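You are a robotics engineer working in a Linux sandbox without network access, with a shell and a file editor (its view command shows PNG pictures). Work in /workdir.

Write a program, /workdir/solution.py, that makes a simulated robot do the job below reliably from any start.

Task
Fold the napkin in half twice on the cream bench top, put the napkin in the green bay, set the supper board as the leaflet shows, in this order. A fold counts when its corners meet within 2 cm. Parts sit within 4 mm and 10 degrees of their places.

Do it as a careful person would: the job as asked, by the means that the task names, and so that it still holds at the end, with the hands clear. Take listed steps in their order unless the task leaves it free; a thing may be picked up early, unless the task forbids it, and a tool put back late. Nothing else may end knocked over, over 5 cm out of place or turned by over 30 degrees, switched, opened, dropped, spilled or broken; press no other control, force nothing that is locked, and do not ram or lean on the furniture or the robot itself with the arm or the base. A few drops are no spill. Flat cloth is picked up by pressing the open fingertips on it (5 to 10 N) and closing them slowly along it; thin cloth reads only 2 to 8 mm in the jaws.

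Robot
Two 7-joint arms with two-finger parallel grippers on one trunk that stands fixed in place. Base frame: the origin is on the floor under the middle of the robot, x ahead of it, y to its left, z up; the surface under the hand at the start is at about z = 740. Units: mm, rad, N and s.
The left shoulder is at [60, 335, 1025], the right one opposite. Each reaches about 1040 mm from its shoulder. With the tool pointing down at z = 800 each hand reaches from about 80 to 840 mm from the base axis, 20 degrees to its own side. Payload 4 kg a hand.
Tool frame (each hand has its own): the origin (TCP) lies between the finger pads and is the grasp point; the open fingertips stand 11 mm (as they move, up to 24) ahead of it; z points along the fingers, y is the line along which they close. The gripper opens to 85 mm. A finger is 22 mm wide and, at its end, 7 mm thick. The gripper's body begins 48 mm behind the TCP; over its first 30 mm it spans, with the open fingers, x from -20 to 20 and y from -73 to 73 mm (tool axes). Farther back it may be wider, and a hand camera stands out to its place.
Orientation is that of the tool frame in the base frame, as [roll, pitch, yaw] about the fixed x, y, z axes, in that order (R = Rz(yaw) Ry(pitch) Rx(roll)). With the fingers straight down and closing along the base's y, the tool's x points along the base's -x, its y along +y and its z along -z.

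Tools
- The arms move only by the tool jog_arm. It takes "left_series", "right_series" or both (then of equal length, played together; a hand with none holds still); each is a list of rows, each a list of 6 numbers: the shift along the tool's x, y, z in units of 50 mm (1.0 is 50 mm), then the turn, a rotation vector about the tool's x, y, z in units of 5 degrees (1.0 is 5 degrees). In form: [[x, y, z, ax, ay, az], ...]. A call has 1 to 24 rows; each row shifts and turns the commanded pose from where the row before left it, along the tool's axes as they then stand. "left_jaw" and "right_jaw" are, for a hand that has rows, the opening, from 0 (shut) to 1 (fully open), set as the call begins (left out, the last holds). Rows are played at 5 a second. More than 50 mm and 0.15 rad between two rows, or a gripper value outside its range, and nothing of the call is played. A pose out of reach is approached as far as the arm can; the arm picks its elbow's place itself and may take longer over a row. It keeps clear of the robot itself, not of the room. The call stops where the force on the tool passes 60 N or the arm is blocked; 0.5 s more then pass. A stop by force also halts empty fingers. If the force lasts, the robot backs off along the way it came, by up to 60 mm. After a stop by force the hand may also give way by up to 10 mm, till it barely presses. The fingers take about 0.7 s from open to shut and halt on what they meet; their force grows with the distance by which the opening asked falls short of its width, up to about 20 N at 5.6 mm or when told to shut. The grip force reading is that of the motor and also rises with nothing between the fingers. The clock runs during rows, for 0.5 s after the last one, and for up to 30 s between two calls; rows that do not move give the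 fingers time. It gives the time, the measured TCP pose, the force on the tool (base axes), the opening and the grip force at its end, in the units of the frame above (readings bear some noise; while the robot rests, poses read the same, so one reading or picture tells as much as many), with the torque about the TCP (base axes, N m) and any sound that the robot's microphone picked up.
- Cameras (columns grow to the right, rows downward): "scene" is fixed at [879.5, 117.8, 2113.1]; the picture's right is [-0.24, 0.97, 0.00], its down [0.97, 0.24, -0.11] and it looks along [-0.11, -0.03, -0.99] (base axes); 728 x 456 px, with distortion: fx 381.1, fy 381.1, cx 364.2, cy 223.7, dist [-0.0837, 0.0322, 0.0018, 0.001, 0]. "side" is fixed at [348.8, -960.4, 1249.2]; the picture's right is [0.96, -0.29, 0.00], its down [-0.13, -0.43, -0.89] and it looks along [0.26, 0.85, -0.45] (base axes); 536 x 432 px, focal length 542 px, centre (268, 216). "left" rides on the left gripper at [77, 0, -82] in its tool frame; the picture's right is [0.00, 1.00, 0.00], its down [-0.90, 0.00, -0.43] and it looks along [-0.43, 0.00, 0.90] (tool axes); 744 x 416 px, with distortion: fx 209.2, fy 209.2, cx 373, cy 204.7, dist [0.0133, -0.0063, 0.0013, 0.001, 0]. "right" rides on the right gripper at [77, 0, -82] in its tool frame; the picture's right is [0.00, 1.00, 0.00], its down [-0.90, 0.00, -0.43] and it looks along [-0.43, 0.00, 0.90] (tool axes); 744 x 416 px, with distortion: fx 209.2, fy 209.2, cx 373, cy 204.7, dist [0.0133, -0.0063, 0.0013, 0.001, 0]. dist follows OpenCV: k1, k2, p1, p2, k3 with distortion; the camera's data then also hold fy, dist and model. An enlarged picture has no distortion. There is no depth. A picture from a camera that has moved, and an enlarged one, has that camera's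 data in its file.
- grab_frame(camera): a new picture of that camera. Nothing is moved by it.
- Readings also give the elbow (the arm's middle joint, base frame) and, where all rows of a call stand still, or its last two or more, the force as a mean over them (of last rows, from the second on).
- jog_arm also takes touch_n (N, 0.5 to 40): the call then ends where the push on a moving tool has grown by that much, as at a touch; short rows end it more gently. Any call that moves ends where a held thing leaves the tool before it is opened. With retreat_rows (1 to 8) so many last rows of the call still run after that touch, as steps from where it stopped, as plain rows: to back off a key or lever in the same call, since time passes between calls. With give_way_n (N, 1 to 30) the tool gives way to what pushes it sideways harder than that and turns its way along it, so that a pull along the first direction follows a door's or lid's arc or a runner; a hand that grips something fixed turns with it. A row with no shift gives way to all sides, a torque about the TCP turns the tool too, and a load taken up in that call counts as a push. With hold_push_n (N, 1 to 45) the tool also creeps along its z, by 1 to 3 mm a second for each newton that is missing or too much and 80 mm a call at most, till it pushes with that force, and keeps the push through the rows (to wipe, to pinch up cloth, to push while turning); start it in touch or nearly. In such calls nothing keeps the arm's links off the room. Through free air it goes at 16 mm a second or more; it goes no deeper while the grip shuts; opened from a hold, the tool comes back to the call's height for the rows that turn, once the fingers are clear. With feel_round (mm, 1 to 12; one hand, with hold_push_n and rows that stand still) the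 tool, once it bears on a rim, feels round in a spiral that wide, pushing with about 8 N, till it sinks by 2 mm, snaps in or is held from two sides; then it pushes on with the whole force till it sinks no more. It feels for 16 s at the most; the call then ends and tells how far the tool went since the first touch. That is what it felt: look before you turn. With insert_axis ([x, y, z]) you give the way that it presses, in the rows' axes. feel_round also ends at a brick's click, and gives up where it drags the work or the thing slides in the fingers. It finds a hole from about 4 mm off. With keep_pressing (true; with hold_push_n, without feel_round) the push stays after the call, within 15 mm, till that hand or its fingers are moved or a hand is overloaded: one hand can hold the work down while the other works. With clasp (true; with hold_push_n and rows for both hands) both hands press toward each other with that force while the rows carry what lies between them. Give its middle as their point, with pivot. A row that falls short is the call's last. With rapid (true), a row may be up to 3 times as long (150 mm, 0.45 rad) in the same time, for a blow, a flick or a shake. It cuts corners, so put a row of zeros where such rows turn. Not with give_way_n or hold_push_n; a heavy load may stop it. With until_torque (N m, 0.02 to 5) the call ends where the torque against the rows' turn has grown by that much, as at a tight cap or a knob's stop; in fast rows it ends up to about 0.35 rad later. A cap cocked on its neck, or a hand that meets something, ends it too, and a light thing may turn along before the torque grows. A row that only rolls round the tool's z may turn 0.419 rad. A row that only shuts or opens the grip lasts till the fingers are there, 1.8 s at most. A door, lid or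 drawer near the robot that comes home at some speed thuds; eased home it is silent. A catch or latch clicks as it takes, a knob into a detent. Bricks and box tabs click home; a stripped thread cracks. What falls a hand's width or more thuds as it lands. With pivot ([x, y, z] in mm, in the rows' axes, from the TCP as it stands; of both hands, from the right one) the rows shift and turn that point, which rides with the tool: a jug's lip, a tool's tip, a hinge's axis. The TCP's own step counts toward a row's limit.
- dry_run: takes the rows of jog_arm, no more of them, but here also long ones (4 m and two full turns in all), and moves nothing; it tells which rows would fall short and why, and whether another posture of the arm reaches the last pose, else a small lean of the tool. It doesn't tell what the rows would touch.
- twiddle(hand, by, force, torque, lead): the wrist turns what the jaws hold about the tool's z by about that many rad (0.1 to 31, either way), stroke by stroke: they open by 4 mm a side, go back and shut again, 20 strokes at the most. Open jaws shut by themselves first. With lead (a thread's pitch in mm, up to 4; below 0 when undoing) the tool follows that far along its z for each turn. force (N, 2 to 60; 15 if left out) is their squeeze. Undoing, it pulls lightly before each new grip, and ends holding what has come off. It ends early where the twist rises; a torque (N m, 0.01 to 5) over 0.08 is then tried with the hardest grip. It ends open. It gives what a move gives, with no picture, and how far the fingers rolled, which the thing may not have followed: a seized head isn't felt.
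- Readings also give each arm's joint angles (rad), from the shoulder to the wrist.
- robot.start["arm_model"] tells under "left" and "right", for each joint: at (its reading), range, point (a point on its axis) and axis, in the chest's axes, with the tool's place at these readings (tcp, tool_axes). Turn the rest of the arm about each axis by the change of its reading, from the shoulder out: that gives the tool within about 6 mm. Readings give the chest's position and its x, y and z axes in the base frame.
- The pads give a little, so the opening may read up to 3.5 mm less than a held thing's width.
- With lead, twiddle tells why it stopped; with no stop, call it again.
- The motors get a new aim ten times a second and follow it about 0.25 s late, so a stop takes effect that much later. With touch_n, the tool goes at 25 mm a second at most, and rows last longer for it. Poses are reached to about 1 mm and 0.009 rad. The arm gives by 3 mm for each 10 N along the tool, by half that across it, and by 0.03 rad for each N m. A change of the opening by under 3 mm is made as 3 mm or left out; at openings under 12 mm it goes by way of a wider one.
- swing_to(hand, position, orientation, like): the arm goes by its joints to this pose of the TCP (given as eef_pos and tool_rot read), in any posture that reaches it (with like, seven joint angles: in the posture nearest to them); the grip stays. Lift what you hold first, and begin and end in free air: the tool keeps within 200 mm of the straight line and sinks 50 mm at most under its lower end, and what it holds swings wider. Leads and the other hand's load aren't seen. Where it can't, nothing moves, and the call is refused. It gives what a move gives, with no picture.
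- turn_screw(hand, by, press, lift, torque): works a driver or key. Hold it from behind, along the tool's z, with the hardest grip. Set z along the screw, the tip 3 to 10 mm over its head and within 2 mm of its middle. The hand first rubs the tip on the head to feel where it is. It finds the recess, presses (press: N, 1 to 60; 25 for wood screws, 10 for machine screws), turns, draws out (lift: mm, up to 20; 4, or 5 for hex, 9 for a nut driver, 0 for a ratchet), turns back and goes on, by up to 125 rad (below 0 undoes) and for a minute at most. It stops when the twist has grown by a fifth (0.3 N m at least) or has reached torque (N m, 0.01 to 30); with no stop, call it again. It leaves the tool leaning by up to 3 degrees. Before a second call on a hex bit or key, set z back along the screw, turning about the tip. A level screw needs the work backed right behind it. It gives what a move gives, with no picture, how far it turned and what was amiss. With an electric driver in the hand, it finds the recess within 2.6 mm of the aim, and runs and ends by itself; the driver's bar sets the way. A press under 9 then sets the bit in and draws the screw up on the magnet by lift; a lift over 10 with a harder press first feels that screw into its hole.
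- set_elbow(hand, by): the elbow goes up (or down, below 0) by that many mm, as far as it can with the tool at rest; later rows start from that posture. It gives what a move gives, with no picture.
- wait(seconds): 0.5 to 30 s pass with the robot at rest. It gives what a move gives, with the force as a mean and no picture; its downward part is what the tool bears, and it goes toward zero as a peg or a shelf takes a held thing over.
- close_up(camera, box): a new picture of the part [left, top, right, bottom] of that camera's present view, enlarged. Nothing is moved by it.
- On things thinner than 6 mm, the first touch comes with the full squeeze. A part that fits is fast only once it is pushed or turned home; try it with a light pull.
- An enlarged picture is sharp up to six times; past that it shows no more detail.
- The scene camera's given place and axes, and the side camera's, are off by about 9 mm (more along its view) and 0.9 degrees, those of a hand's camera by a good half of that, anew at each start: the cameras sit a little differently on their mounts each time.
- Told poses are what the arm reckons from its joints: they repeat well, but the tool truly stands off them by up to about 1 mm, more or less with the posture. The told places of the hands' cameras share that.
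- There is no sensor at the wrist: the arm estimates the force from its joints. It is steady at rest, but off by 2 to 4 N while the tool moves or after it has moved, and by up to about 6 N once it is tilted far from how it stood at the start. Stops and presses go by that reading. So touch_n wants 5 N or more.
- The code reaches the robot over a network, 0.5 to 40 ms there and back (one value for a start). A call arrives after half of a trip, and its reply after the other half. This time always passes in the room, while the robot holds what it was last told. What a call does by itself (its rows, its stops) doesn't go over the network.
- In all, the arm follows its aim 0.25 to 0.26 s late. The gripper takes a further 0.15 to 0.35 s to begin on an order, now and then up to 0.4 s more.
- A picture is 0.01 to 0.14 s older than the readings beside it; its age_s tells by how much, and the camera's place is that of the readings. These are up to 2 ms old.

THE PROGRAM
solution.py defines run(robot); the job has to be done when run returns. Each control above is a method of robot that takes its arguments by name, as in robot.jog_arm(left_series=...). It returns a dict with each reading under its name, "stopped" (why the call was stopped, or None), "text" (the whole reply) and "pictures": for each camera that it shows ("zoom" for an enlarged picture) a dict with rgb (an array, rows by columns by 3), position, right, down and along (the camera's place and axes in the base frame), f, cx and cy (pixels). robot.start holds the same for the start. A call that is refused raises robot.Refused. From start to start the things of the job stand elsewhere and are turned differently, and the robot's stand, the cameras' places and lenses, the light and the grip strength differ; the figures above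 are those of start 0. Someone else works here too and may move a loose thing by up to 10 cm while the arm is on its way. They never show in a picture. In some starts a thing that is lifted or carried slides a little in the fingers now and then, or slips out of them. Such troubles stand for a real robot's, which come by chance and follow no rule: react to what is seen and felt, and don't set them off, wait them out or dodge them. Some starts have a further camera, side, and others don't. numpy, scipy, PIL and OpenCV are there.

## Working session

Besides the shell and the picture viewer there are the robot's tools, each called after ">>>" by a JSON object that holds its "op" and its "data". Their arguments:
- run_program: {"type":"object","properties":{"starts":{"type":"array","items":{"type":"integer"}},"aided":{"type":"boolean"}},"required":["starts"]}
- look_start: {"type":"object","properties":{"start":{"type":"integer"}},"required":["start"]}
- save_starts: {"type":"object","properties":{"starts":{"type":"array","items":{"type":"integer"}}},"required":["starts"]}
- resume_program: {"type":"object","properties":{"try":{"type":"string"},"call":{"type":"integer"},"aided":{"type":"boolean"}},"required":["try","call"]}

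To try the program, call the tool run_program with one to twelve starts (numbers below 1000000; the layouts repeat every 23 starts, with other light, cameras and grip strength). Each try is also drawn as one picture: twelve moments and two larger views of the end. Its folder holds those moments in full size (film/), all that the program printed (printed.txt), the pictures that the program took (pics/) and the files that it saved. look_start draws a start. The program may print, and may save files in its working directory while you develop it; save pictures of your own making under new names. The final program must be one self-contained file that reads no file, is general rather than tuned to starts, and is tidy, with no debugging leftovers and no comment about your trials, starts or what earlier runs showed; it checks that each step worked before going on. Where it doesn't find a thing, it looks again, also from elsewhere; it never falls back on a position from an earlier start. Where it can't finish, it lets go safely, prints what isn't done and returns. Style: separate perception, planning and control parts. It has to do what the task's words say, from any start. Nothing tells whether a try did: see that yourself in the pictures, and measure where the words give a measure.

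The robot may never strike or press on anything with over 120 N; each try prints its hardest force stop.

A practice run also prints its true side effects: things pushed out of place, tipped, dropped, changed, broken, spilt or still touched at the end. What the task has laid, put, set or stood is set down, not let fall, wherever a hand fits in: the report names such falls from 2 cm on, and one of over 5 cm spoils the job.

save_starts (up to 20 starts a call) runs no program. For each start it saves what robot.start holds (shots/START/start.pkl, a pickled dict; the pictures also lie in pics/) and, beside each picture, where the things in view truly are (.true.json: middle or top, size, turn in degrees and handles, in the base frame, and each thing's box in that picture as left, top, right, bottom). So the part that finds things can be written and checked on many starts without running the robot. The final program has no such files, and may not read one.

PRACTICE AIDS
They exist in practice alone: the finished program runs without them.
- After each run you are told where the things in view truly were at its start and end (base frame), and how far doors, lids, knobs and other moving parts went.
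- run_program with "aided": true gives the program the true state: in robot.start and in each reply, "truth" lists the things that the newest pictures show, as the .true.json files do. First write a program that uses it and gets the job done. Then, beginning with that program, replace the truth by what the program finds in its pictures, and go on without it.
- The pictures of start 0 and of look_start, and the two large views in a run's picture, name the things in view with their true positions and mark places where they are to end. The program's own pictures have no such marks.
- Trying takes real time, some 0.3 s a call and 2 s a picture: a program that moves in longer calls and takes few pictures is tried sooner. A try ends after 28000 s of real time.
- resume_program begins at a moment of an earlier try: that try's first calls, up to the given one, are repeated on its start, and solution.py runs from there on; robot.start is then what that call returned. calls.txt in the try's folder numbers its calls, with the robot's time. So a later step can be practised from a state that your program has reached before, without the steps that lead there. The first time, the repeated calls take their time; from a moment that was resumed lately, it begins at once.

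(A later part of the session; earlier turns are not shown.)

>>> {"op": "run_program", "data": {"starts": [208,227,212,226,210,211,231,250,235,249,217,220], "aided": true}}

```text
start 208: the program ran to its end; ended at 783 s after 566 calls; force stops 0; side effects: none; picture: runs/111_start208/film.png
truly, at the start (base frame, mm): napkin middle [280.0, 704.0, 754.0], its own corners [[283.0, 758.0, 741.0], [367.0, 730.0, 750.0], [384.0, 621.0, 742.0], [143.0, 700.0, 741.0]], 36% lying open; cream bench top top [573.0, 615.0, 740.0], turned -45.0 degrees; green bay top [545.0, 488.0, 752.0], turned -45.0 degrees; milk bottle middle [797.0, 117.0, 786.0], turned 117.0 degrees; candle holder middle [438.0, 373.0, 757.0], turned 46.0 degrees; clementine middle [485.0, 300.0, 760.0], turned -23.0 degrees; mince pie middle [543.0, 239.0, 751.0], turned -53.0 degrees; mince pie middle [587.0, 159.0, 751.0], turned 54.0 degrees; candle middle [658.0, 185.0, 766.0], turned 51.0 degrees; candle ring middle [358.0, 395.0, 744.0], turned 169.0 degrees; carrot middle [764.0, 202.0, 749.0], turned 40.0 degrees; supper board middle [615.0, 417.0, 753.0], turned -45.0 degrees; leaflet middle [821.0, 586.0, 873.0], turned -53.0 degrees; candle rest middle [668.0, 117.0, 748.0], turned -45.0 degrees
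truly, at the end (base frame, mm): napkin middle [536.0, 493.0, 756.0], its own corners [[429.0, 483.0, 754.0], [431.0, 486.0, 758.0], [432.0, 481.0, 753.0], [429.0, 483.0, 754.0]], 25% lying open; cream bench top top [573.0, 615.0, 740.0], turned -45.0 degrees; green bay top [545.0, 488.0, 752.0], turned -45.0 degrees; milk bottle middle [698.0, 430.0, 798.0], turned 143.0 degrees; candle holder middle [776.0, 351.0, 769.0], turned 45.0 degrees; clementine middle [714.0, 367.0, 772.0], turned -2.0 degrees; mince pie middle [719.0, 296.0, 763.0], turned -46.0 degrees; mince pie middle [642.0, 373.0, 763.0], turned 26.0 degrees; candle middle [775.0, 351.0, 796.0], turned 65.0 degrees; candle ring middle [774.0, 350.0, 790.0], turned 134.0 degrees; carrot middle [637.0, 288.0, 761.0], turned -46.0 degrees

start 227: the program ran to its end; ended at 102 s after 65 calls; force stops 0; side effects: none; picture: runs/111_start227/film.png
truly, at the start (base frame, mm): napkin middle [271.0, 755.0, 755.0], its own corners [[268.0, 787.0, 741.0], [343.0, 790.0, 741.0], [352.0, 726.0, 741.0], [134.0, 715.0, 741.0]], 34% lying open; cream bench top top [538.0, 650.0, 740.0], turned -45.0 degrees; green bay top [509.0, 523.0, 752.0], turned -45.0 degrees; milk bottle middle [853.0, 280.0, 786.0], turned -74.0 degrees; candle holder middle [394.0, 418.0, 757.0], turned -51.0 degrees; clementine middle [457.0, 303.0, 760.0], turned -57.0 degrees; mince pie middle [801.0, 138.0, 751.0], turned -145.0 degrees; mince pie middle [539.0, 239.0, 751.0], turned -28.0 degrees; candle middle [716.0, 117.0, 766.0], turned 134.0 degrees; candle ring middle [382.0, 347.0, 744.0], turned -43.0 degrees; carrot middle [766.0, 202.0, 749.0], turned 48.0 degrees; supper board middle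 [580.0, 452.0, 753.0], turned -45.0 degrees; leaflet middle [850.0, 572.0, 873.0], turned -46.0 degrees
truly, at the end (base frame, mm): napkin middle [271.0, 755.0, 755.0], its own corners [[268.0, 787.0, 741.0], [343.0, 790.0, 741.0], [352.0, 726.0, 741.0], [134.0, 715.0, 741.0]], 34% lying open; cream bench top top [538.0, 650.0, 740.0], turned -45.0 degrees; green bay top [509.0, 523.0, 752.0], turned -45.0 degrees; milk bottle middle [853.0, 280.0, 786.0], turned -74.0 degrees; candle holder middle [394.0, 418.0, 757.0], turned -51.0 degrees; clementine middle [457.0, 303.0, 760.0], turned -57.0 degrees; mince pie middle [801.0, 138.0, 751.0], turned -145.0 degrees; mince pie middle [539.0, 239.0, 751.0], turned -28.0 degrees; candle middle [716.0, 117.0, 766.0], turned 134.0 degrees; candle ring middle [382.0, 347.0, 744.0], turned -43.0 degrees; carrot middle [766.0, 202.0, 749.0], turned 48.0 degrees
Stopped, as the napkin was not found. Not done: the first fold, the second fold, the napkin in the bay, the clementine, the mince pie, the mince pie, the carrot, the candle holder, the candle, the candle ring, the milk bottle.

start 212: the program ran to its end; ended at 763 s after 565 calls; force stops 0; side effects: none; picture: runs/111_start212/film.png
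truly, at the start (base frame, mm): napkin middle [753.0, -354.0, 755.0], its own corners [[804.0, -353.0, 741.0], [780.0, -435.0, 741.0], [687.0, -448.0, 741.0], [738.0, -213.0, 742.0]], 36% lying open; cream bench top top [651.0, -608.0, 740.0], turned -135.0 degrees; green bay top [523.0, -580.0, 752.0], turned -135.0 degrees; milk bottle middle [167.0, -833.0, 786.0], turned 16.0 degrees; candle holder middle [401.0, -449.0, 757.0], turned -133.0 degrees; clementine middle [351.0, -497.0, 760.0], turned -149.0 degrees; mince pie middle [269.0, -593.0, 751.0], turned -19.0 degrees; mince pie middle [109.0, -776.0, 751.0], turned 119.0 degrees; candle middle [243.0, -671.0, 766.0], turned 54.0 degrees; candle ring middle [484.0, -370.0, 744.0], turned 135.0 degrees; carrot middle [304.0, -891.0, 749.0], turned -49.0 degrees; candle rest middle [152.0, -704.0, 748.0], turned -135.0 degrees; supper board middle [453.0, -651.0, 753.0], turned -135.0 degrees; leaflet middle [584.0, -907.0, 873.0], turned -142.0 degrees
truly, at the end (base frame, mm): napkin middle [526.0, -570.0, 755.0], its own corners [[523.0, -459.0, 756.0], [520.0, -458.0, 753.0], [530.0, -472.0, 757.0], [523.0, -466.0, 756.0]], 27% lying open; cream bench top top [651.0, -608.0, 740.0], turned -135.0 degrees; green bay top [523.0, -580.0, 752.0], turned -135.0 degrees; milk bottle middle [465.0, -735.0, 798.0], turned 51.0 degrees; candle holder middle [387.0, -812.0, 769.0], turned -178.0 degrees; clementine middle [403.0, -750.0, 772.0], turned 165.0 degrees; mince pie middle [331.0, -756.0, 763.0], turned 7.0 degrees; mince pie middle [409.0, -677.0, 763.0], turned 78.0 degrees; candle middle [387.0, -812.0, 796.0], turned 60.0 degrees; candle ring middle [387.0, -812.0, 790.0], turned 105.0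 degrees; carrot middle [323.0, -669.0, 761.0], turned -135.0 degrees; supper board middle [453.0, -651.0, 753.0], turned -135.0 degrees; candle rest middle [152.0, -704.0, 748.0], turned -135.0 degrees

start 226: the program ran to its end; ended at 746 s after 541 calls; force stops 0; side effects: none; picture: runs/111_start226/film.png
truly, at the start (base frame, mm): napkin middle [673.0, -253.0, 755.0], its own corners [[713.0, -270.0, 741.0], [672.0, -335.0, 744.0], [583.0, -325.0, 741.0], [705.0, -115.0, 743.0]], 33% lying open; cream bench top top [615.0, -573.0, 740.0], turned -135.0 degrees; green bay top [488.0, -544.0, 752.0], turned -135.0 degrees; milk bottle middle [234.0, -914.0, 786.0], turned 90.0 degrees; candle holder middle [387.0, -404.0, 757.0], turned -137.0 degrees; clementine middle [302.0, -497.0, 760.0], turned -101.0 degrees; mince pie middle [97.0, -780.0, 751.0], turned -143.0 degrees; mince pie middle [205.0, -598.0, 751.0], turned -124.0 degrees; candle middle [335.0, -950.0, 766.0], turned -99.0 degrees; candle ring middle [519.0, -333.0, 744.0], turned 3.0 degrees; carrot middle [244.0, -808.0, 749.0], turned -32.0 degrees; supper board middle [417.0, -615.0, 753.0], turned -135.0 degrees; leaflet middle [608.0, -819.0, 873.0], turned -129.0 degrees
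truly, at the end (base frame, mm): napkin middle [489.0, -535.0, 755.0], its own corners [[487.0, -426.0, 756.0], [489.0, -426.0, 753.0], [486.0, -433.0, 758.0], [485.0, -428.0, 757.0]], 27% lying open; cream bench top top [615.0, -573.0, 740.0], turned -135.0 degrees; green bay top [488.0, -544.0, 752.0], turned -135.0 degrees; milk bottle middle [430.0, -699.0, 798.0], turned 117.0 degrees; candle holder middle [352.0, -777.0, 769.0], turned 177.0 degrees; clementine middle [368.0, -714.0, 772.0], turned -115.0 degrees; mince pie middle [373.0, -642.0, 763.0], turned -135.0 degrees; mince pie middle [295.0, -720.0, 763.0], turned -135.0 degrees; candle middle [352.0, -777.0, 796.0], turned -53.0 degrees; candle ring middle [352.0, -776.0, 790.0], turned -77.0 degrees; carrot middle [288.0, -633.0, 761.0], turned -135.0 degrees; supper board middle [417.0, -615.0, 753.0], turned -135.0 degrees; candle rest middle [117.0, -668.0, 748.0], turned -135.0 degrees

start 210: the program ran to its end; ended at 908 s after 597 calls; force stops 0; side effects: none; picture: runs/111_start210/film.png
truly, at the start (base frame, mm): napkin middle [642.0, 238.0, 754.0], its own corners [[662.0, 276.0, 741.0], [729.0, 235.0, 741.0], [664.0, 151.0, 741.0], [513.0, 302.0, 741.0]], 36% lying open; cream bench top top [840.0, -20.0, 740.0], turned -90.0 degrees; green bay top [730.0, -90.0, 752.0], turned -90.0 degrees; milk bottle middle [767.0, -539.0, 786.0], turned 11.0 degrees; candle holder middle [565.0, 82.0, 757.0], turned 68.0 degrees; clementine middle [542.0, -185.0, 760.0], turned -102.0 degrees; mince pie middle [561.0, -258.0, 751.0], turned -92.0 degrees; mince pie middle [555.0, -371.0, 751.0], turned -87.0 degrees; candle middle [657.0, -518.0, 766.0], turned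 120.0 degrees; candle ring middle [580.0, -13.0, 744.0], turned -16.0 degrees; carrot middle [715.0, -464.0, 749.0], turned 7.0 degrees; candle rest middle [555.0, -440.0, 748.0], turned -90.0 degrees; supper board middle [730.0, -190.0, 753.0], turned -90.0 degrees
truly, at the end (base frame, mm): napkin middle [722.0, -81.0, 755.0], its own corners [[652.0, -6.0, 756.0], [644.0, -4.0, 755.0], [645.0, -5.0, 753.0], [643.0, -11.0, 753.0]], 27% lying open; cream bench top top [840.0, -20.0, 740.0], turned -90.0 degrees; green bay top [730.0, -90.0, 752.0], turned -90.0 degrees; milk bottle middle [798.0, -241.0, 798.0], turned 35.0 degrees; candle holder middle [797.0, -351.0, 769.0], turned 14.0 degrees; clementine middle [765.0, -295.0, 772.0], turned -149.0 degrees; mince pie middle [718.0, -350.0, 763.0], turned -89.0 degrees; mince pie middle [718.0, -240.0, 763.0], turned -90.0 degrees; candle middle [797.0, -351.0, 796.0], turned 136.0 degrees; candle ring middle [797.0, -351.0, 790.0], turned -32.0 degrees; carrot middle [652.0, -295.0, 761.0], turned -90.0 degrees; candle rest middle [555.0, -440.0, 748.0], turned -90.0 degrees

start 211: the program ran to its end; ended at 810 s after 556 calls; force stops 0; side effects: none; picture: runs/111_start211/film.png
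truly, at the start (base frame, mm): napkin middle [659.0, 286.0, 753.0], its own corners [[683.0, 293.0, 741.0], [741.0, 230.0, 741.0], [621.0, 135.0, 741.0], [571.0, 405.0, 741.0]], 40% lying open; cream bench top top [840.0, -20.0, 740.0], turned -90.0 degrees; green bay top [730.0, -90.0, 752.0], turned -90.0 degrees; milk bottle middle [618.0, -532.0, 786.0], turned -59.0 degrees; candle holder middle [546.0, -121.0, 757.0], turned -148.0 degrees; clementine middle [573.0, -230.0, 760.0], turned -22.0 degrees; mince pie middle [575.0, 68.0, 751.0], turned -61.0 degrees; mince pie middle [839.0, -514.0, 751.0], turned -5.0 degrees; candle middle [512.0, -244.0, 766.0], turned -45.0 degrees; candle ring middle [676.0, 72.0, 744.0], turned -100.0 degrees; carrot middle [679.0, -455.0, 749.0], turned -15.0 degrees; candle rest middle [555.0, -440.0, 748.0], turned -90.0 degrees; supper board middle [730.0, -190.0, 753.0], turned -90.0 degrees
truly, at the end (base frame, mm): napkin middle [723.0, -84.0, 755.0], its own corners [[648.0, -9.0, 754.0], [649.0, -11.0, 759.0], [649.0, -5.0, 753.0], [648.0, -6.0, 753.0]], 25% lying open; cream bench top top [840.0, -20.0, 740.0], turned -90.0 degrees; green bay top [730.0, -90.0, 752.0], turned -90.0 degrees; milk bottle middle [798.0, -240.0, 798.0], turned -36.0 degrees; candle holder middle [799.0, -351.0, 769.0], turned 178.0 degrees; clementine middle [765.0, -295.0, 772.0], turned -27.0 degrees; mince pie middle [717.0, -349.0, 763.0], turned -91.0 degrees; mince pie middle [718.0, -240.0, 763.0], turned -19.0 degrees; candle middle [799.0, -350.0, 796.0], turned -60.0 degrees; candle ring middle [798.0, -350.0, 790.0], turned -150.0 degrees; carrot middle [652.0, -295.0, 761.0], turned -90.0 degrees; candle rest middle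 [555.0, -440.0, 748.0], turned -90.0 degrees

start 231: the program ran to its end; ended at 800 s after 588 calls; force stops 0; side effects: none; picture: runs/111_start231/film.png
truly, at the start (base frame, mm): napkin middle [280.0, 704.0, 754.0], its own corners [[283.0, 758.0, 741.0], [367.0, 730.0, 750.0], [384.0, 621.0, 742.0], [143.0, 700.0, 741.0]], 36% lying open; cream bench top top [573.0, 615.0, 740.0], turned -45.0 degrees; green bay top [545.0, 488.0, 752.0], turned -45.0 degrees; milk bottle middle [797.0, 117.0, 786.0], turned 117.0 degrees; candle holder middle [438.0, 373.0, 757.0], turned 46.0 degrees; clementine middle [485.0, 300.0, 760.0], turned -23.0 degrees; mince pie middle [543.0, 239.0, 751.0], turned -53.0 degrees; mince pie middle [587.0, 159.0, 751.0], turned 54.0 degrees; candle middle [658.0, 185.0, 766.0], turned 51.0 degrees; candle ring middle [358.0, 395.0, 744.0], turned 169.0 degrees; carrot middle [764.0, 202.0, 749.0], turned 40.0 degrees; supper board middle [615.0, 417.0, 753.0], turned -45.0 degrees; leaflet middle [821.0, 586.0, 873.0], turned -53.0 degrees; candle rest middle [668.0, 117.0, 748.0], turned -45.0 degrees
truly, at the end (base frame, mm): napkin middle [537.0, 489.0, 755.0], its own corners [[426.0, 484.0, 753.0], [438.0, 479.0, 758.0], [431.0, 490.0, 753.0], [427.0, 490.0, 754.0]], 26% lying open; cream bench top top [573.0, 615.0, 740.0], turned -45.0 degrees; green bay top [545.0, 488.0, 752.0], turned -45.0 degrees; milk bottle middle [698.0, 431.0, 798.0], turned 144.0 degrees; candle holder middle [776.0, 351.0, 769.0], turned 43.0 degrees; clementine middle [714.0, 367.0, 772.0], turned -14.0 degrees; mince pie middle [642.0, 374.0, 763.0], turned -45.0 degrees; mince pie middle [720.0, 296.0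, 763.0], turned 25.0 degrees; candle middle [775.0, 351.0, 796.0], turned 67.0 degrees; candle ring middle [775.0, 351.0, 790.0], turned 133.0 degrees; carrot middle [635.0, 287.0, 762.0], turned -45.0 degrees

start 250: the program ran to its end; ended at 697 s after 521 calls; force stops 0; side effects: none; picture: runs/111_start250/film.png
truly, at the start (base frame, mm): napkin middle [271.0, 755.0, 755.0], its own corners [[268.0, 787.0, 741.0], [343.0, 790.0, 741.0], [352.0, 726.0, 741.0], [134.0, 715.0, 741.0]], 34% lying open; cream bench top top [538.0, 650.0, 740.0], turned -45.0 degrees; green bay top [509.0, 523.0, 752.0], turned -45.0 degrees; milk bottle middle [853.0, 280.0, 786.0], turned -74.0 degrees; candle holder middle [394.0, 418.0, 757.0], turned -51.0 degrees; clementine middle [457.0, 303.0, 760.0], turned -57.0 degrees; mince pie middle [801.0, 138.0, 751.0], turned -145.0 degrees; mince pie middle [539.0, 239.0, 751.0], turned -28.0 degrees; candle middle [716.0, 117.0, 766.0], turned 134.0 degrees; candle ring middle [382.0, 347.0, 744.0], turned -43.0 degrees; carrot middle [766.0, 202.0, 749.0], turned 48.0 degrees; supper board middle [580.0, 452.0, 753.0], turned -45.0 degrees; leaflet middle [850.0, 572.0, 873.0], turned -46.0 degrees; candle rest middle [633.0, 152.0, 748.0], turned -45.0 degrees
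truly, at the end (base frame, mm): napkin middle [499.0, 526.0, 755.0], its own corners [[391.0, 526.0, 754.0], [396.0, 520.0, 755.0], [394.0, 525.0, 755.0], [389.0, 524.0, 753.0]], 27% lying open; cream bench top top [538.0, 650.0, 740.0], turned -45.0 degrees; green bay top [509.0, 523.0, 752.0], turned -45.0 degrees; milk bottle middle [663.0, 465.0, 798.0], turned -52.0 degrees; candle holder middle [740.0, 387.0, 769.0], turned -62.0 degrees; clementine middle [679.0, 403.0, 772.0], turned -40.0 degrees; mince pie middle [607.0, 409.0, 763.0], turned -117.0 degrees; mince pie middle [684.0, 331.0, 763.0], turned -46.0 degrees; candle middle [739.0, 387.0, 796.0], turned 156.0 degrees; candle ring middle [738.0, 388.0, 790.0], turned -42.0 degrees; carrot middle [597.0, 322.0, 761.0], turned -44.0 degrees

start 235: the program ran to its end; ended at 810 s after 599 calls; force stops 0; side effects: none; picture: runs/111_start235/film.png
truly, at the start (base frame, mm): napkin middle [753.0, -354.0, 755.0], its own corners [[804.0, -352.0, 741.0], [780.0, -435.0, 741.0], [687.0, -448.0, 741.0], [738.0, -212.0, 742.0]], 36% lying open; cream bench top top [651.0, -608.0, 740.0], turned -135.0 degrees; green bay top [523.0, -580.0, 752.0], turned -135.0 degrees; milk bottle middle [168.0, -833.0, 786.0], turned 16.0 degrees; candle holder middle [401.0, -448.0, 757.0], turned -133.0 degrees; clementine middle [351.0, -497.0, 760.0], turned -149.0 degrees; mince pie middle [269.0, -593.0, 751.0], turned -19.0 degrees; mince pie middle [110.0, -776.0, 751.0], turned 119.0 degrees; candle middle [243.0, -671.0, 766.0], turned 54.0 degrees; candle ring middle [485.0, -369.0, 744.0], turned 135.0 degrees; carrot middle [305.0, -891.0, 749.0], turned -49.0 degrees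; candle rest middle [152.0, -704.0, 748.0], turned -135.0 degrees; supper board middle [453.0, -650.0, 753.0], turned -135.0 degrees
truly, at the end (base frame, mm): napkin middle [524.0, -571.0, 755.0], its own corners [[522.0, -460.0, 754.0], [522.0, -462.0, 753.0], [527.0, -469.0, 756.0], [525.0, -464.0, 755.0]], 27% lying open; cream bench top top [651.0, -608.0, 740.0], turned -135.0 degrees; green bay top [523.0, -580.0, 752.0], turned -135.0 degrees; milk bottle middle [465.0, -733.0, 798.0], turned 53.0 degrees; candle holder middle [387.0, -812.0, 769.0], turned 170.0 degrees; clementine middle [403.0, -750.0, 773.0], turned 168.0 degrees; mince pie middle [330.0, -755.0, 763.0], turned 6.0 degrees; mince pie middle [408.0, -677.0, 763.0], turned 80.0 degrees; candle middle [386.0, -812.0, 796.0], turned 58.0 degrees; candle ring middle [386.0, -811.0, 790.0], turned 105.0 degrees; carrot middle [323.0, -669.0, 761.0], turned -135.0 degrees; supper board middle [453.0, -650.0, 753.0], turned -135.0 degrees; candle rest middle [152.0, -704.0, 748.0], turned -135.0 degrees

start 249: the program ran to its end; ended at 1507 s after 866 calls; force stops 0; side effects: none; picture: runs/111_start249/film.png
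truly, at the start (base frame, mm): napkin middle [673.0, -253.0, 755.0], its own corners [[712.0, -270.0, 741.0], [672.0, -336.0, 744.0], [583.0, -326.0, 741.0], [705.0, -116.0, 743.0]], 33% lying open; cream bench top top [615.0, -573.0, 740.0], turned -135.0 degrees; green bay top [488.0, -544.0, 752.0], turned -135.0 degrees; milk bottle middle [234.0, -914.0, 786.0], turned 90.0 degrees; candle holder middle [387.0, -405.0, 757.0], turned -137.0 degrees; clementine middle [301.0, -497.0, 760.0], turned -101.0 degrees; mince pie middle [96.0, -780.0, 751.0], turned -143.0 degrees; mince pie middle [205.0, -598.0, 751.0], turned -124.0 degrees; candle middle [335.0, -950.0, 766.0], turned -99.0 degrees; candle ring middle [519.0, -333.0, 744.0], turned 3.0 degrees; carrot middle [244.0, -809.0, 749.0], turned -32.0 degrees; candle rest middle [117.0, -668.0, 748.0], turned -135.0 degrees; supper board middle [417.0, -615.0, 753.0], turned -135.0 degrees; leaflet middle [608.0, -819.0, 873.0], turned -129.0 degrees
truly, at the end (base frame, mm): napkin middle [898.0, -345.0, 744.0], its own corners [[969.0, -541.0, 764.0], [944.0, -248.0, 741.0], [906.0, -142.0, 741.0], [904.0, -307.0, 744.0]], 42% lying open; cream bench top top [615.0, -573.0, 740.0], turned -135.0 degrees; green bay top [488.0, -544.0, 752.0], turned -135.0 degrees; milk bottle middle [234.0, -914.0, 786.0], turned 90.0 degrees; candle holder middle [387.0, -405.0, 757.0], turned -137.0 degrees; clementine middle [301.0, -497.0, 760.0], turned -101.0 degrees; mince pie middle [96.0, -780.0, 751.0], turned -143.0 degrees; mince pie middle [205.0, -598.0, 751.0], turned -124.0 degrees; candle middle [335.0, -950.0, 766.0], turned -99.0 degrees; candle ring middle [519.0, -333.0, 744.0], turned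 3.0 degrees; carrot middle [244.0, -809.0, 749.0], turned -32.0 degrees; supper board middle [417.0, -615.0, 753.0], turned -135.0 degrees; candle rest middle [117.0, -668.0, 748.0], turned -135.0 degrees; leaflet middle [608.0, -819.0, 873.0], turned -129.0 degrees
Stopped, as the dev time limit. Not done: the first fold, the second fold, the napkin in the bay, the clementine, the mince pie, the mince pie, the carrot, the candle holder, the candle, the candle ring, the milk bottle.

start 217: the program ran to its end; ended at 771 s after 523 calls; force stops 0; side effects: none; picture: runs/111_start217/film.png
truly, at the start (base frame, mm): napkin middle [674.0, 239.0, 755.0], its own corners [[711.0, 274.0, 741.0], [757.0, 208.0, 752.0], [683.0, 139.0, 741.0], [564.0, 319.0, 741.0]], 35% lying open; cream bench top top [840.0, 30.0, 740.0], turned -90.0 degrees; green bay top [762.0, -252.0, 752.0], turned 93.0 degrees; milk bottle middle [644.0, -483.0, 786.0], turned -134.0 degrees; candle holder middle [562.0, -15.0, 757.0], turned -120.0 degrees; clementine middle [575.0, -113.0, 760.0], turned -84.0 degrees; mince pie middle [586.0, -213.0, 751.0], turned -72.0 degrees; mince pie middle [574.0, -307.0, 751.0], turned -66.0 degrees; candle middle [839.0, -455.0, 766.0], turned 6.0 degrees; candle ring middle [534.0, 66.0, 744.0], turned 114.0 degrees; carrot middle [667.0, -416.0, 749.0], turned -1.0 degrees; candle rest middle [555.0, -390.0, 748.0], turned -90.0 degrees; supper board middle [756.0, -152.0, 753.0], turned 93.0 degrees
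truly, at the end (base frame, mm): napkin middle [754.0, -242.0, 754.0], its own corners [[672.0, -173.0, 755.0], [675.0, -177.0, 756.0], [675.0, -170.0, 753.0], [673.0, -167.0, 754.0]], 26% lying open; cream bench top top [840.0, 30.0, 740.0], turned -90.0 degrees; green bay top [762.0, -252.0, 752.0], turned 93.0 degrees; milk bottle middle [685.0, -106.0, 798.0], turned -100.0 degrees; candle holder middle [680.0, 4.0, 769.0], turned -105.0 degrees; clementine middle [715.0, -50.0, 772.0], turned -87.0 degrees; mince pie middle [758.0, 8.0, 763.0], turned -53.0 degrees; mince pie middle [765.0, -101.0, 763.0], turned -52.0 degrees; candle middle [680.0, 4.0, 796.0], turned 38.0 degrees; candle ring middle [680.0, 3.0, 790.0], turned 96.0 degrees; carrot middle [830.0, -44.0, 761.0], turned 96.0 degrees

start 220: the program ran to its end; ended at 397 s after 255 calls; force stops 0; side effects: none; picture: runs/111_start220/film.png
truly, at the start (base frame, mm): napkin middle [662.0, 179.0, 755.0], its own corners [[688.0, 211.0, 741.0], [744.0, 184.0, 755.0], [686.0, 71.0, 741.0], [555.0, 270.0, 741.0]], 36% lying open; cream bench top top [840.0, -20.0, 740.0], turned -90.0 degrees; green bay top [730.0, -90.0, 752.0], turned -90.0 degrees; milk bottle middle [762.0, -494.0, 786.0], turned 173.0 degrees; candle holder middle [526.0, -106.0, 757.0], turned 55.0 degrees; clementine middle [568.0, -190.0, 760.0], turned 46.0 degrees; mince pie middle [555.0, -358.0, 751.0], turned 1.0 degrees; mince pie middle [650.0, -544.0, 751.0], turned 27.0 degrees; candle middle [574.0, -266.0, 766.0], turned 143.0 degrees; candle ring middle [516.0, 31.0, 744.0], turned 169.0 degrees; carrot middle [649.0, -446.0, 749.0], turned -3.0 degrees; candle rest middle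 [555.0, -440.0, 748.0], turned -90.0 degrees; supper board middle [730.0, -190.0, 753.0], turned -90.0 degrees
truly, at the end (base frame, mm): napkin middle [690.0, 407.0, 743.0], its own corners [[761.0, 320.0, 741.0], [621.0, 268.0, 772.0], [493.0, 506.0, 741.0], [791.0, 600.0, 741.0]], 87% lying open; cream bench top top [840.0, -20.0, 740.0], turned -90.0 degrees; green bay top [730.0, -90.0, 752.0], turned -90.0 degrees; milk bottle middle [762.0, -494.0, 786.0], turned 173.0 degrees; candle holder middle [526.0, -106.0, 757.0], turned 55.0 degrees; clementine middle [568.0, -190.0, 760.0], turned 46.0 degrees; mince pie middle [555.0, -358.0, 751.0], turned 1.0 degrees; mince pie middle [650.0, -544.0, 751.0], turned 27.0 degrees; candle middle [574.0, -266.0, 766.0], turned 143.0 degrees; candle ring middle [516.0, 31.0, 744.0], turned 169.0 degrees; carrot middle [649.0, -446.0, 749.0], turned -3.0 degrees; candle rest middle [555.0, -440.0, 748.0], turned -90.0 degrees
Stopped, as no hem of the napkin could be laid bare. Not done: the first fold, the second fold, the napkin in the bay, the clementine, the mince pie, the mince pie, the carrot, the candle holder, the candle, the candle ring, the milk bottle.
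```

```bash
cd /workdir
python3 lg.py 111; cut -c1-300 runs/111_start227/log.txt | head -30; grep -h "   face" runs/111_*/log.txt | tr '\n' ' '
```

```text
208 pull !STOP 50 row 7 (left hand): the held thing le pull sl1 sl1 sl2 h[2,0]<-19,-7/-21,-18> !not down [array([-25.6, -14.9,   4.9]), arra h[1,1]<-19,-7/-21,-18> W1.5/1.5<-17,12/-30,6> TA@134 L[2,3] 
    F1@155[2,1,3]=6/8 sl1 TU@163 h[1,3]<-6,-1/-6,5> sl1 h[0,3]<-15,-10/-22,-2> W2.3/2.3<-20,12/-21,13> TA@190 L[2,2] 
    F2@212[3,2]=8 del:[0.97, sl1 dia(1,-10,-6)<-35,-11/-37,-5/-30,-11/-34,-10> W3.0<-39,11/-39,11/-33,8/-37,9> ob6 BAY [-8.  1.8] 3 -9 3 =7 DO@253 !STOP 323 row 4 (left hand): the held thing l
210 pull sl2 sl2 h[1,0]<-14,-23/-16,-13> W1.6/1.6<-28,-6/-17,-19> TA@100 L[12,4] L[11,3] L[24,2] h[6,3]<> sl2 h[1,0]<-21,-14/-16,-17> W1.2/1.6<-27,6/-22,5> TA@168 L[3,4] 
    F1@190[10,1,3]=7/10 sl1 TU@198 h[0,3]<-1,1/-8,1> sl1 h[0,3]<-18,-3/-20,-15> W2.0/2.4<-18,6/-25,7> TA@225 L[4,1] 
    F2@247[1,2]=12 del:[0.06, sl1 dia(2,-2,0)<-33,-9/-36,-16/-32,-19/-28,-19> W3.2<-35,11/-40,12/-38,11/-33,9> ob6 BAY [-5.6 -3. ] 1 -11 3 =11 DO@290
211 pull !STOP 50 row 16 (left hand): the held thing l sl2 sl2 pull sl1 sl2 W1.6/1.6<-17,4/-21,5> TA@141 L[3,1] 
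    F1@162[2,1,2]=6/5 sl1 TU@170 h[0,2]<-7,-12/-15,0> sl1 h[1,1]<-9,-15/-19,-5> W2.4/1.9<-14,4/-20,6> TA@197 L[2,1] 
    F2@219[1,1]=8 del:[0.07, sl1 dia(2,0,0)<-31,-12/-35,-4/-31,-14/-32,-14> W3.2<-34,10/-35,11/-34,9/-35,10> ob2 BAY [-2.9 -2.1] 0 -17 2 =8 DO@262 !STOP 309 row 4 (right hand): the held thing 
212 pull MISS sl1 sl1 sl1 sl1 sl2 h[1,1]<-18,-21/-20,-14> W1.6/1.6<-30,6/-25,3> TA@133 L[1,3] 
    F1@155[3,1,2]=7/8 sl1 TU@163 h[5,2]<-13,-1/-9,-1> sl1 h[5,3]<-16,-5/-13,-5> sl1 h[5,3]<-17,-7/-13,-7> sl1 h[5,3]<-17,-8/-14,-7> W2.0/2.0<-21,7/-17,6> TA@210 L[2,2] 
    F2@232[3,1]=13 del:[0.09, sl1 dia(4,1,2)<-33,-17/-30,-21/-30,-5/-32,-10> W3.2<-39,11/-37,10/-31,10/-35,11> ob4 BAY [-7.9 -2.2] 1 -8 2 =17 DO@272 !STOP 359 row 4 (right hand): the held thing 
217 pull MISS sl1 sl2 W1.6/1.6<-18,4/-17,3> TA@102 L[3,3] 
    F1@124[1,2,2]=2/6 sl1 TU@132 h[2,0]<-13,-4/-14,1> sl1 h[2,1]<-17,-4/-18,0> W2.0/2.0<-19,5/-19,6> TA@159 L[6,2] 
    F2@182[2,1]=5 del:[0.07, sl1 dia(4,2,0)<-35,-7/-33,-4/-31,-12/-35,-9> W3.1<-35,11/-34,11/-33,9/-36,11> ob7 BAY [7. 2.7] 1 -11 2 =10 DO@227 !STOP 331 row 9 (right hand): the held thing 
220 pull MISS sl1 sl1 sl1 sl1 sl1 sl1 sl1 sl1 sl1 sl1 sl1 sl1 sl1 sl1 sl1 sl1 sl1 sl1 sl1 !the job failed: no hem of the napkin could b
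226 pull sl1 sl1 sl2 sl2 h[3,0]<-19,-11/-23,-7> W1.4/1.4<-23,6/-25,6> TA@129 L[4,3] 
    F1@150[2,0,2]=7/6 sl1 TU@158 h[3,1]<-21,-1/-20,-5> sl1 h[3,1]<-19,-1/-17,-5> W2.2/2.2<-20,5/-19,4> TA@185 L[1,2] 
    F2@209[1,2]=6 del:[0.14, sl1 dia(2,1,0)<-33,-14/-29,-18/-32,-4/-35,-9> W2.9<-36,10/-34,9/-33,11/-36,11> ob3 BAY [-5.9 -3.3] 1 -12 1 =9 DO@249 !STOP 296 row 4 (right hand): the held thing 
227 !the job failed: the napkin was not found
231 pull sl1 sl1 sl2 h[2,0]<-18,-14/-20,-12> !not down [array([-24.1, -14.4,   4.5]), arra h[2,0]<-18,-14/-20,-12> W1.5/1.5<-23,6/-25,4> TA@117 L[3,3] 
    F1@138[2,5,1]=9/6 sl1 TU@146 h[6,7]<> sl1 h[6,7]<-14,-11/-21,-5> W2.0/4.3<-19,7/-20,9> TA@174 L[4,11] 
    F2@196[6,1]=14 del:[0.99, sl1 dia(0,0,0)<-38,-10/-31,-2/-29,-14/-36,-10> W3.2<-39,12/-32,10/-33,8/-38,10> ob8 BAY [-5.5 0.5] 3 -12 2 =15 DO@237 !STOP 286 row 4 (left hand): the held thing l !STOP 364 row 11 (left hand): the held thing 
235 pull MISS sl1 sl1 sl1 sl2 h[2,1]<-20,-20/-20,-10> W1.7/1.7<-28,5/-24,6> TA@123 L[3,1] 
    F1@145[2,4,3]=5/6 sl1 TU@153 h[3,1]<-12,-1/-9,-1> sl1 h[4,1]<-14,-6/-12,-6> sl1 h[4,1]<-15,-7/-13,-6> W1.9/1.9<-19,5/-16,3> TA@190 L[2,3] 
    F2@216[2,2]=9 del:[0.08, sl1 dia(2,0,2)<-33,-16/-28,-17/-31,-7/-33,-10> W3.1<-37,11/-33,9/-33,11/-36,11> ob1 BAY [-4.3 -2.7] 0 -15 1 =10 DO@256 !STOP 383 row 8 (right hand): the held thing  !STOP 544 row 7 (right hand): the held thing 
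249 pull !STOP 60 row 16 (right hand): the held thing  sl1 sl2 sl2 h[0,1]<-17,-14/-13,-7> W1.7/1.7<-24,4/-13,3> TA@127 L[1,3] 
    F1@149[13,2,3]=20/1 sl1 TU@157 h[10,13]<-18,-9/-26,-1> sl1 h[10,14]<-10,-2/-15,4> sl1 h[10,13]<-14,-6/-23,-2> sl1 h[10,13]<-14,-7/-24,-3> W2.3/2.0<-18,-1/-24,6> TA@204 L[4,2] h[3,2]<> sl1 h[1,0]<-17,-3/-12,-3> sl1 h[1,1]<-17,-3/-12,-3> W2.0/2.0<-18,5/-12,3> TA@262 L[8,17] L[9,17] L[8,16] h[8,18]<3,3> sl1 h[9,19]<-15,-7/-27,-10> sl1 h[9,18]<-2,1/-13,4> sl1 h[10,19]<-4,1/-18,2> W2.0/2.0<-5,1/-17,4> TA@346 L[2,4] h[2,3]<0,1> sl1 h[2,1]<-14,-1/0,1> W2.0/1.7<-16,2/-2,0> TA@390 L[17,1] L[10,0] 
    F2@424[34,24]=174 PE@424 h[13,0]<-12,-11/-22,-42> sl1 h[11,3]<-13,0> sl1 h[12,1]<-10,-6/-31,-21> sl1 h[11,1]<-2,1/-27,-4> sl1 h[12,1]<-13,-8/-32,-22> W2.0/1.7<-13,4/-35,-14> TA@493 L[15,4] 
    F2@513[28,25]=64 PE@513 h[14,9]<0,1> sl1 h[14,7]<4,12/-17,-2/-3,1> sl1 h[14,5]<> sl1 h[15,7]<-15,-2/-1,1> sl1 h[14,6]<> sl1 h[15,7]<-15,-2/0,1> sl1 h[14,5]<> !the napkin: again the second fold could not  sl1 sl1 sl1 sl1 sl1 sl1 sl1 sl1 sl1 sl1 sl1 sl2 sl2 h[23,22]<-9,6/-17,-2> W1.7/1.7<-11,7/-19,0> TA@756 !STOP 758 row 2 (right hand): the held thing  !STOP 760 row 1 (right hand): the held thing  !at (116.0, 75, 0.7) [(278, 1.7), (277, 0.0)] L[15,314] h[10,20]<-11,-186/-19,-17> pull sl1 pull sl1 pull sl1 sl1 !the job failed: the dev time limit
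250 pull !STOP 52 row 20 (left hand): the held thing l sl1 sl1 sl2 h[1,3]<-11,-20/-20,-12> W1.7/9.3<-20,-7/-24,5> TA@109 !at (-30, 325, 1.2) [(29, 1.7), (21, 2.3)] L[0,2] 
    F1@131[2,5,5]=4/5 sl1 TU@139 h[3,1]<-6,1/-6,2> sl1 h[3,2]<-14,-1/-15,1> W2.0/2.0<-16,3/-15,4> TA@167 L[1,2] 
    F2@189[2,2]=6 del:[0.88, sl1 dia(3,-1,0)<-32,-14/-30,-7/-33,-7/-30,-16> W3.2<-35,9/-31,9/-35,10/-33,8> ob9 BAY [-6.8 -3. ] 2 -9 3 =7 DO@230
   twisted right [-0.1, -0.02, 0.66, 1.72, 0.01, 1.24, 0.01] [-0.1, -0.02, 0.65, 1.72, 0.01, 1.24, 0.01]
   twisted right [-0.15, -0.01, 0.62, 1.72, -0.01, 1.23, 0.03] [-0.14, -0.01, 0.61, 1.72, 0.01, 1.24, 0.0]
CAL[(209.2, 464.9)] = {'scene': ([0.0, 0.0, 0.0, 0.0, 0.0, 0.0], [-0.012, 0.023]), 'right': ([-2.661, -3.3771, 5.1208, 2.2514, 1.8548, 1.4105], [0.042, 0.038]), 'left': ([2.7645, 3.3897, -1.6419, -1.229, -0.0184, -0.1825], [0.055, 0.055]), 'side': ([0.0, 0.0, 0.0, 0.0, 0.0, 0.0], [0.0, 0.0])}
the job failed: the napkin was not found
   twisted right [-0.25, -0.01, 0.52, 1.71, -0.0, 1.24, 0.02] [-0.25, -0.01, 0.52, 1.72, 0.0, 1.24, 0.01]
END 65 102.5
   face 0.0    face 0.0    face 0.0    face 0.0    face 0.0    face 0.0    face 0.02    face 0.0    face 0.0    face 0.0    face 0.0    face 0.0    face 0.0    face 0.0 
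```

```bash
cd /workdir && ls runs/111_start227/pics | grep png | tail -12; cat runs/111_start227/calls.txt | tail -28 | tr '\n' ';'; python3 - <<'EOF'
import glob,cv2,numpy as np
F=sorted(glob.glob('/workdir/runs/111_start227/pics/*_zoom.png'))[-4:]
ims=[cv2.resize(cv2.imread(f),(744,440)) for f in F]
cv2.imwrite('/workdir/v/m.png',np.vstack([np.hstack(ims[:2]),np.hstack(ims[2:])])); print(F)
EOF
```

```text
038_zoom.png
042_zoom.png
045_zoom.png
049_zoom.png
053_zoom.png
056_zoom.png
060_zoom.png
064_zoom.png
066_zoom.png
070_zoom.png
073_zoom.png
077_zoom.png
38 65.1 s jog_arm;39 65.8 s jog_arm;40 65.8 s close_up;41 69.5 s jog_arm;42 71.0 s jog_arm;43 71.0 s close_up;44 73.6 s jog_arm;45 75.1 s jog_arm;46 75.1 s close_up;47 77.6 s jog_arm;48 78.3 s jog_arm;49 78.3 s close_up;50 81.9 s jog_arm;51 82.6 s jog_arm;52 82.6 s close_up;53 84.6 s jog_arm;54 84.6 s close_up;55 88.5 s jog_arm;56 89.3 s jog_arm;57 89.3 s close_up;58 92.5 s jog_arm;59 93.2 s jog_arm;60 93.2 s close_up;61 95.0 s jog_arm;62 95.7 s jog_arm;63 95.8 s close_up;64 98.9 s jog_arm;65 102.5 s swing_to;['/workdir/runs/111_start227/pics/066_zoom.png', '/workdir/runs/111_start227/pics/070_zoom.png', '/workdir/runs/111_start227/pics/073_zoom.png', '/workdir/runs/111_start227/pics/077_zoom.png']
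```

View /workdir/v/m.png

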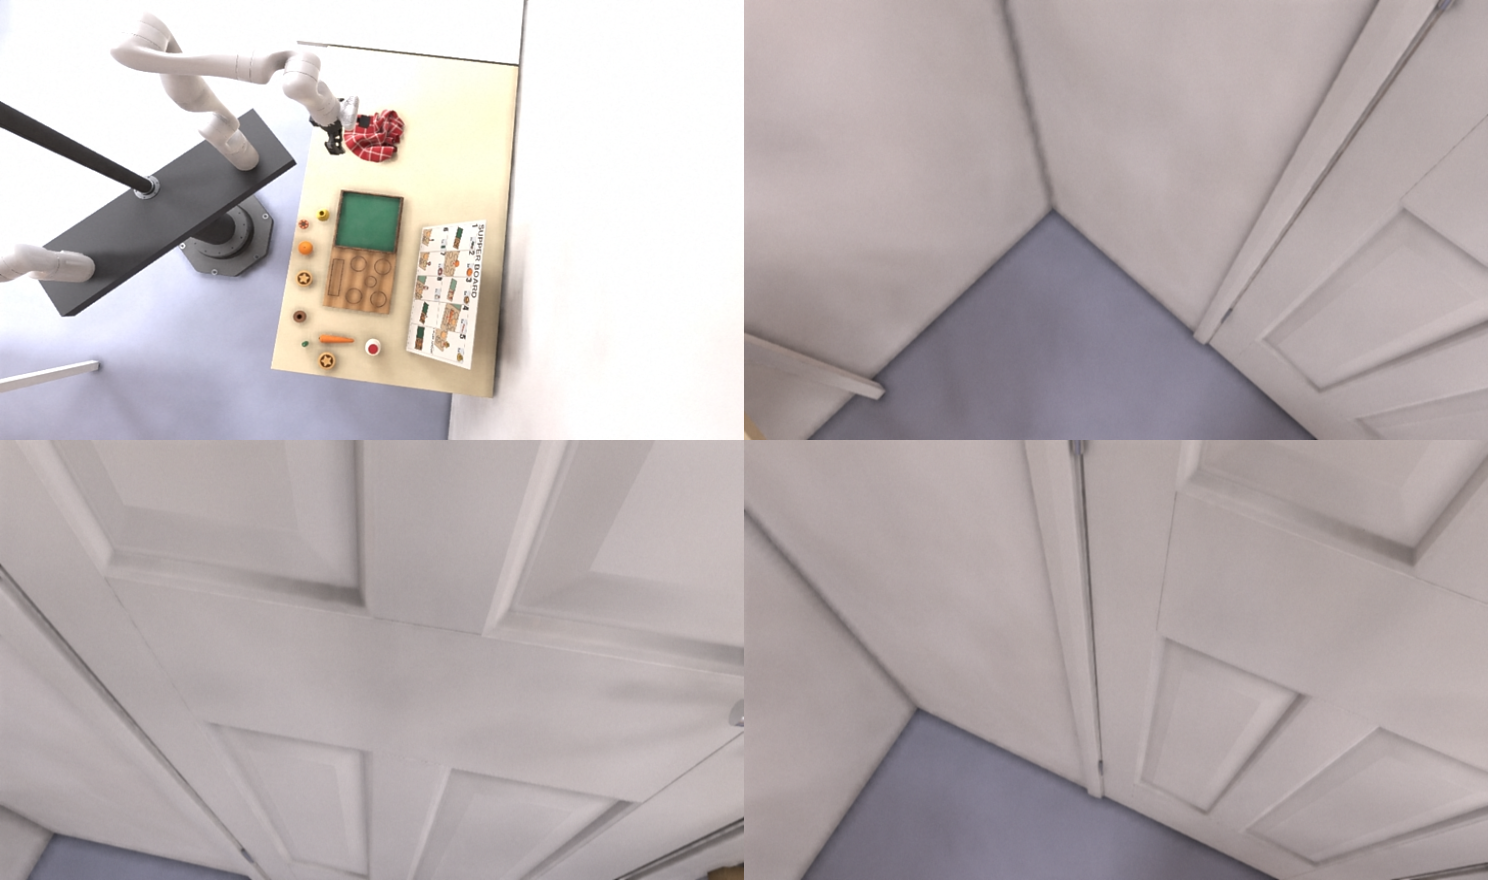

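```bash
cd /workdir && sed -n 108,215p src/3_perception.py; sed -n 1,90p src/8_job_board.py
```

```text
def bench_colour(view, board):
    """The usual colour round the board, which is that of the bench top."""
    points = grid(board, 380, 260, 8)
    local = np.abs(board.into(points))
    outside = (local[..., 0] > BOARD_HALF[0] + 20) | (local[..., 1] > BOARD_HALF[1] + 20)
    red, yellow, light = (view.sample(image, points)[outside]
                          for image in (view.red, view.yellow, view.light))
    usable = light > np.nanmedian(light) - 0.25
    colours = np.c_[red[usable], yellow[usable]]
    colour = np.median(colours, 0)
    for reach in (0.08, 0.04, 0.03):
        near = np.abs(colours - colour).max(1) < reach
        colour = colours[near].mean(0) if near.any() else colour
    return colour


def find_bench(view, board):
    """The bench's frame: x points away from the robot across the top, y along it."""
    red, yellow = bench_colour(view, board)
    cream = ((np.abs(cv2.GaussianBlur(view.red, (0, 0), 1.2) - red) < 0.045)
             & (np.abs(cv2.GaussianBlur(view.yellow, (0, 0), 1.2) - yellow) < 0.05))

    def best_at(yaw, step):
        points = grid(Pose.level(board.p, yaw), 700, 1150, step)
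        votes = np.nan_to_num(view.sample(cream, points) - 0.5)
        votes[np.all(np.abs(board.into(points)[..., :2]) < BOARD_HALF, -1)] = 0.5
        size = tuple(int(round(side / step)) for side in BENCH_SIZE[::-1])
        score = cv2.boxFilter(votes, -1, size, borderType=cv2.BORDER_CONSTANT)
        index = np.unravel_index(np.argmax(score), score.shape)
        shift = [-step / 2 * (1 - count % 2) for count in size[::-1]] + [0]
        return score[index], Pose.level(points[index] + spin(yaw) @ shift, yaw)

    yaws = bearing(board.p) + np.radians(np.arange(-90, 90, 3))
    rough = max((best_at(yaw, 15) for yaw in yaws), key=lambda found: found[0])[1]
    yaws = rough.yaw + np.radians(np.arange(-3, 3.1, 0.5))
    return max((best_at(yaw, 5) for yaw in yaws), key=lambda found: found[0])[1]


def board_edges():
    """Rows of x, y, outward normal, upper and lower height along the board's upright faces."""
    rows = []

    def circle(x, y, radius, sign):
        for normal in lathe(((1, 0),), 40)[:, :2]:
            rows.append([*([x, y] + radius * normal), *(sign * normal), DECK + RIM - 0.4, DECK])

    def box(x, y, half, sign, upper, lower, sides=((1, 0), (0, 1), (-1, 0), (0, -1))):
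        for normal in np.array(sides):
            count = int(np.abs(normal[::-1]) @ half / 3.5)
            for along in np.linspace(-0.85, 0.85, count):
                rows.append([*([x, y] + (normal + along * normal[::-1]) * half),
                             *(sign * normal), upper, lower])

    for x, y, radius in SEAT_RINGS:
        circle(x, y, radius, -1)
        circle(x, y, radius + 3.4, 1)
    box(*SLOT[:2], np.array(SLOT[2:]), -1, DECK + RIM - 0.5, DECK)
    box(*SLOT[:2], np.array(SLOT[2:]) + 3, 1, DECK + RIM - 0.5, DECK)
    box(*BAY_MIDDLE[:2], np.full(2, BAY_HALF), -1, BAY_WALL - 1.5, DECK)
    box(*BAY_MIDDLE[:2], np.full(2, BAY_HALF + 5.7), 1, BAY_WALL - 1.5, DECK, ((1, 0),))
    box(0, 0, np.array(BOARD_HALF), 1, DECK - 2, 0.7)
    return np.array(rows)


BOARD_EDGES = board_edges()


def edge_points(view, board, edges):
    """Where these faces end against the paler surface beside them, and their normals."""
    points = board.out(edges[:, [0, 1, 4]])
    normals = np.c_[edges[:, 2:4], np.zeros(len(edges))] @ board.R.T
    facing = ((view.told.p - points) * normals).sum(1) > 0
    points[facing, 2] = TOP + edges[facing, 5]
    return points, normals


def snap_edges(view, board, reach):
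    """The board's edges that show within reach of where they should, and their pixels."""
    points, normals = edge_points(view, board, BOARD_EDGES)
    steps, step = np.linspace(-reach, reach, 31, retstep=True)
    profile = view.sample(view.red, points[:, None] + normals[:, None] * steps[:, None])
    half = max(1, int(round(0.6 / step)))
    drop = np.nan_to_num(profile[:, :-2 * half] - profile[:, 2 * half:])
    index = drop[:, 1:-1].argmax(1) + 1
    before, peak, after = (drop[np.arange(len(drop)), index + k] for k in (-1, 0, 1))
    fine = np.clip((before - after) / (2 * (before - 2 * peak + after) - 1e-9), -1, 1)
    found = (np.isfinite(profile).all(1) & (peak > 0.04) & (peak >= np.maximum(before, after))
             & (profile.max(1) > 0.2) & (profile.max(1) < 0.6))
    pixels = view.project(points + normals * (steps[index + half] + fine * step)[:, None])
    return BOARD_EDGES[found], pixels[found]


def fit_board(views, board, mount, reaches, free_board=True, free_mount=False):
    """Fits the board's pose, the camera's mount, or both to the edges in these views.

    Returns the board, the mount and how many edge points agree with them.
    """
    state = np.r_[board.p[:2], board.yaw * LEVER, mount]
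    free = np.r_[[free_board] * 3, [free_mount] * 6]
    agree = 0

    def apply(values):
        state[free] = values
        for view in views:
            view.remount(state[3:])
        return Pose.level(state[:2], state[2] / LEVER)

# ======================================================================================
# The job
# ======================================================================================

class Workplace:
    """Finds the bench and the board, and calibrates the hands' cameras on the board."""

    def __init__(self, rig):
        self.rig = rig
        rig.rest(*HANDS)
        rough = self.search_board()
        seats = rough.out([105, 0, DECK])
        self.near, self.far = sorted(HANDS, key=lambda hand: norm(seats - rig.arms[hand].shoulder))
        self.board = self.calibrate(rough)
        self.bench = self.locate_bench()

    def search_board(self):
        rig = self.rig
        board = find_board(rig.look("scene"))
        for hand, side in ((hand, side) for side in (0.0, 0.7, -0.7) for hand in HANDS):
            if board is not None:
                return board
            spot = above(rig.arms[hand].shoulder + 650 * toward(side))
            board = find_board(rig.view_from_above(hand, spot, 520, 600))
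            rig.rest(hand)
        raise Failure("the supper board was not found")

    def overview(self, hand, board):
        """A view of the whole board, from which the camera's colour cast is taken."""
        rig = self.rig
        view = rig.view_from_above(hand, board.p, 420, 200)
        rig.tints[hand] += bench_colour(view, board) - BENCH_COLOUR
        return view

    def calibrate(self, board):
        rig, hand = self.rig, self.near
        for _ in range(3):
            views = [self.overview(hand, board)]
            board = find_board(views[0]) or board
            board, _, _ = fit_board(views, board, rig.mounts[hand], (16, 8))
            seats = board.out([105, 0, DECK])
            views += [rig.view_from_above(hand, seats, 260, 105, turn, lean)
                      for turn, lean in ((0, 0.25), (1.2, 0.1), (-1.2, 0.1))]
            board, mount, agree = fit_board(views, board, rig.mounts[hand], (12, 8, 4, 3, 2), free_mount=True)
            if agree > 700:
                break
        else:
            raise Failure("the hand's camera could not be calibrated on the board")
        rig.mounts[hand] = mount
        rig.rest(hand)
        views = [self.overview(self.far, board), rig.view_from_above(self.far, board.p, 300, 140, lean=0.3)]
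        _, mount, agree = fit_board(views, board, np.zeros(6), (16, 10, 6, 3, 2), False, True)
        if agree > 250:
            rig.mounts[self.far] = mount
        rig.rest(self.far)
        return board

    def locate_bench(self):
        """The bench from the fixed camera, shifted by that camera's error at the board."""
        view = self.rig.look("scene")
        seen = find_board(view) or self.board
        self.rig.tints["scene"] += bench_colour(view, seen) - BENCH_COLOUR
        return find_bench(view, seen).moved(self.board.p - seen.p)

    def follow_board(self, hand, point):
        """Follows the board, which is loose, in a hand's view round a point on it. Returns whether it showed."""
        view, fits = self.rig.look(hand, point + lathe(((95, 0),), 8)), []
        for reaches in ((3, 2), (12, 6, 3, 2)):
            board, _, agree = fit_board([view], self.board, self.rig.mounts[hand], reaches)
            DBG("  refit", reaches, agree, board.p - self.board.p)
            fits.append((agree, board))
            if agree > 100:
                break
        agree, board = max(fits, key=price)
        if agree > 55:
            self.board = board
        return agree > 55

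    def relocate_board(self, hand):
        """Finds the board anew, wherever it has been pushed."""
        rig = self.rig
        rig.rest(other(hand))
        whole = rig.view_from_above(hand, self.board.p, 440, 290)
        board = find_board(whole) or self.board
        close = rig.view_from_above(hand, board.out([105, 0, DECK]), 280, 130, lean=0.25)
        board, _, agree = fit_board([whole, close], board, rig.mounts[hand], (16, 8, 4, 2))
        DBG("  relocated", agree, board.p - self.board.p)
        if agree > 120:
            self.board = board
```

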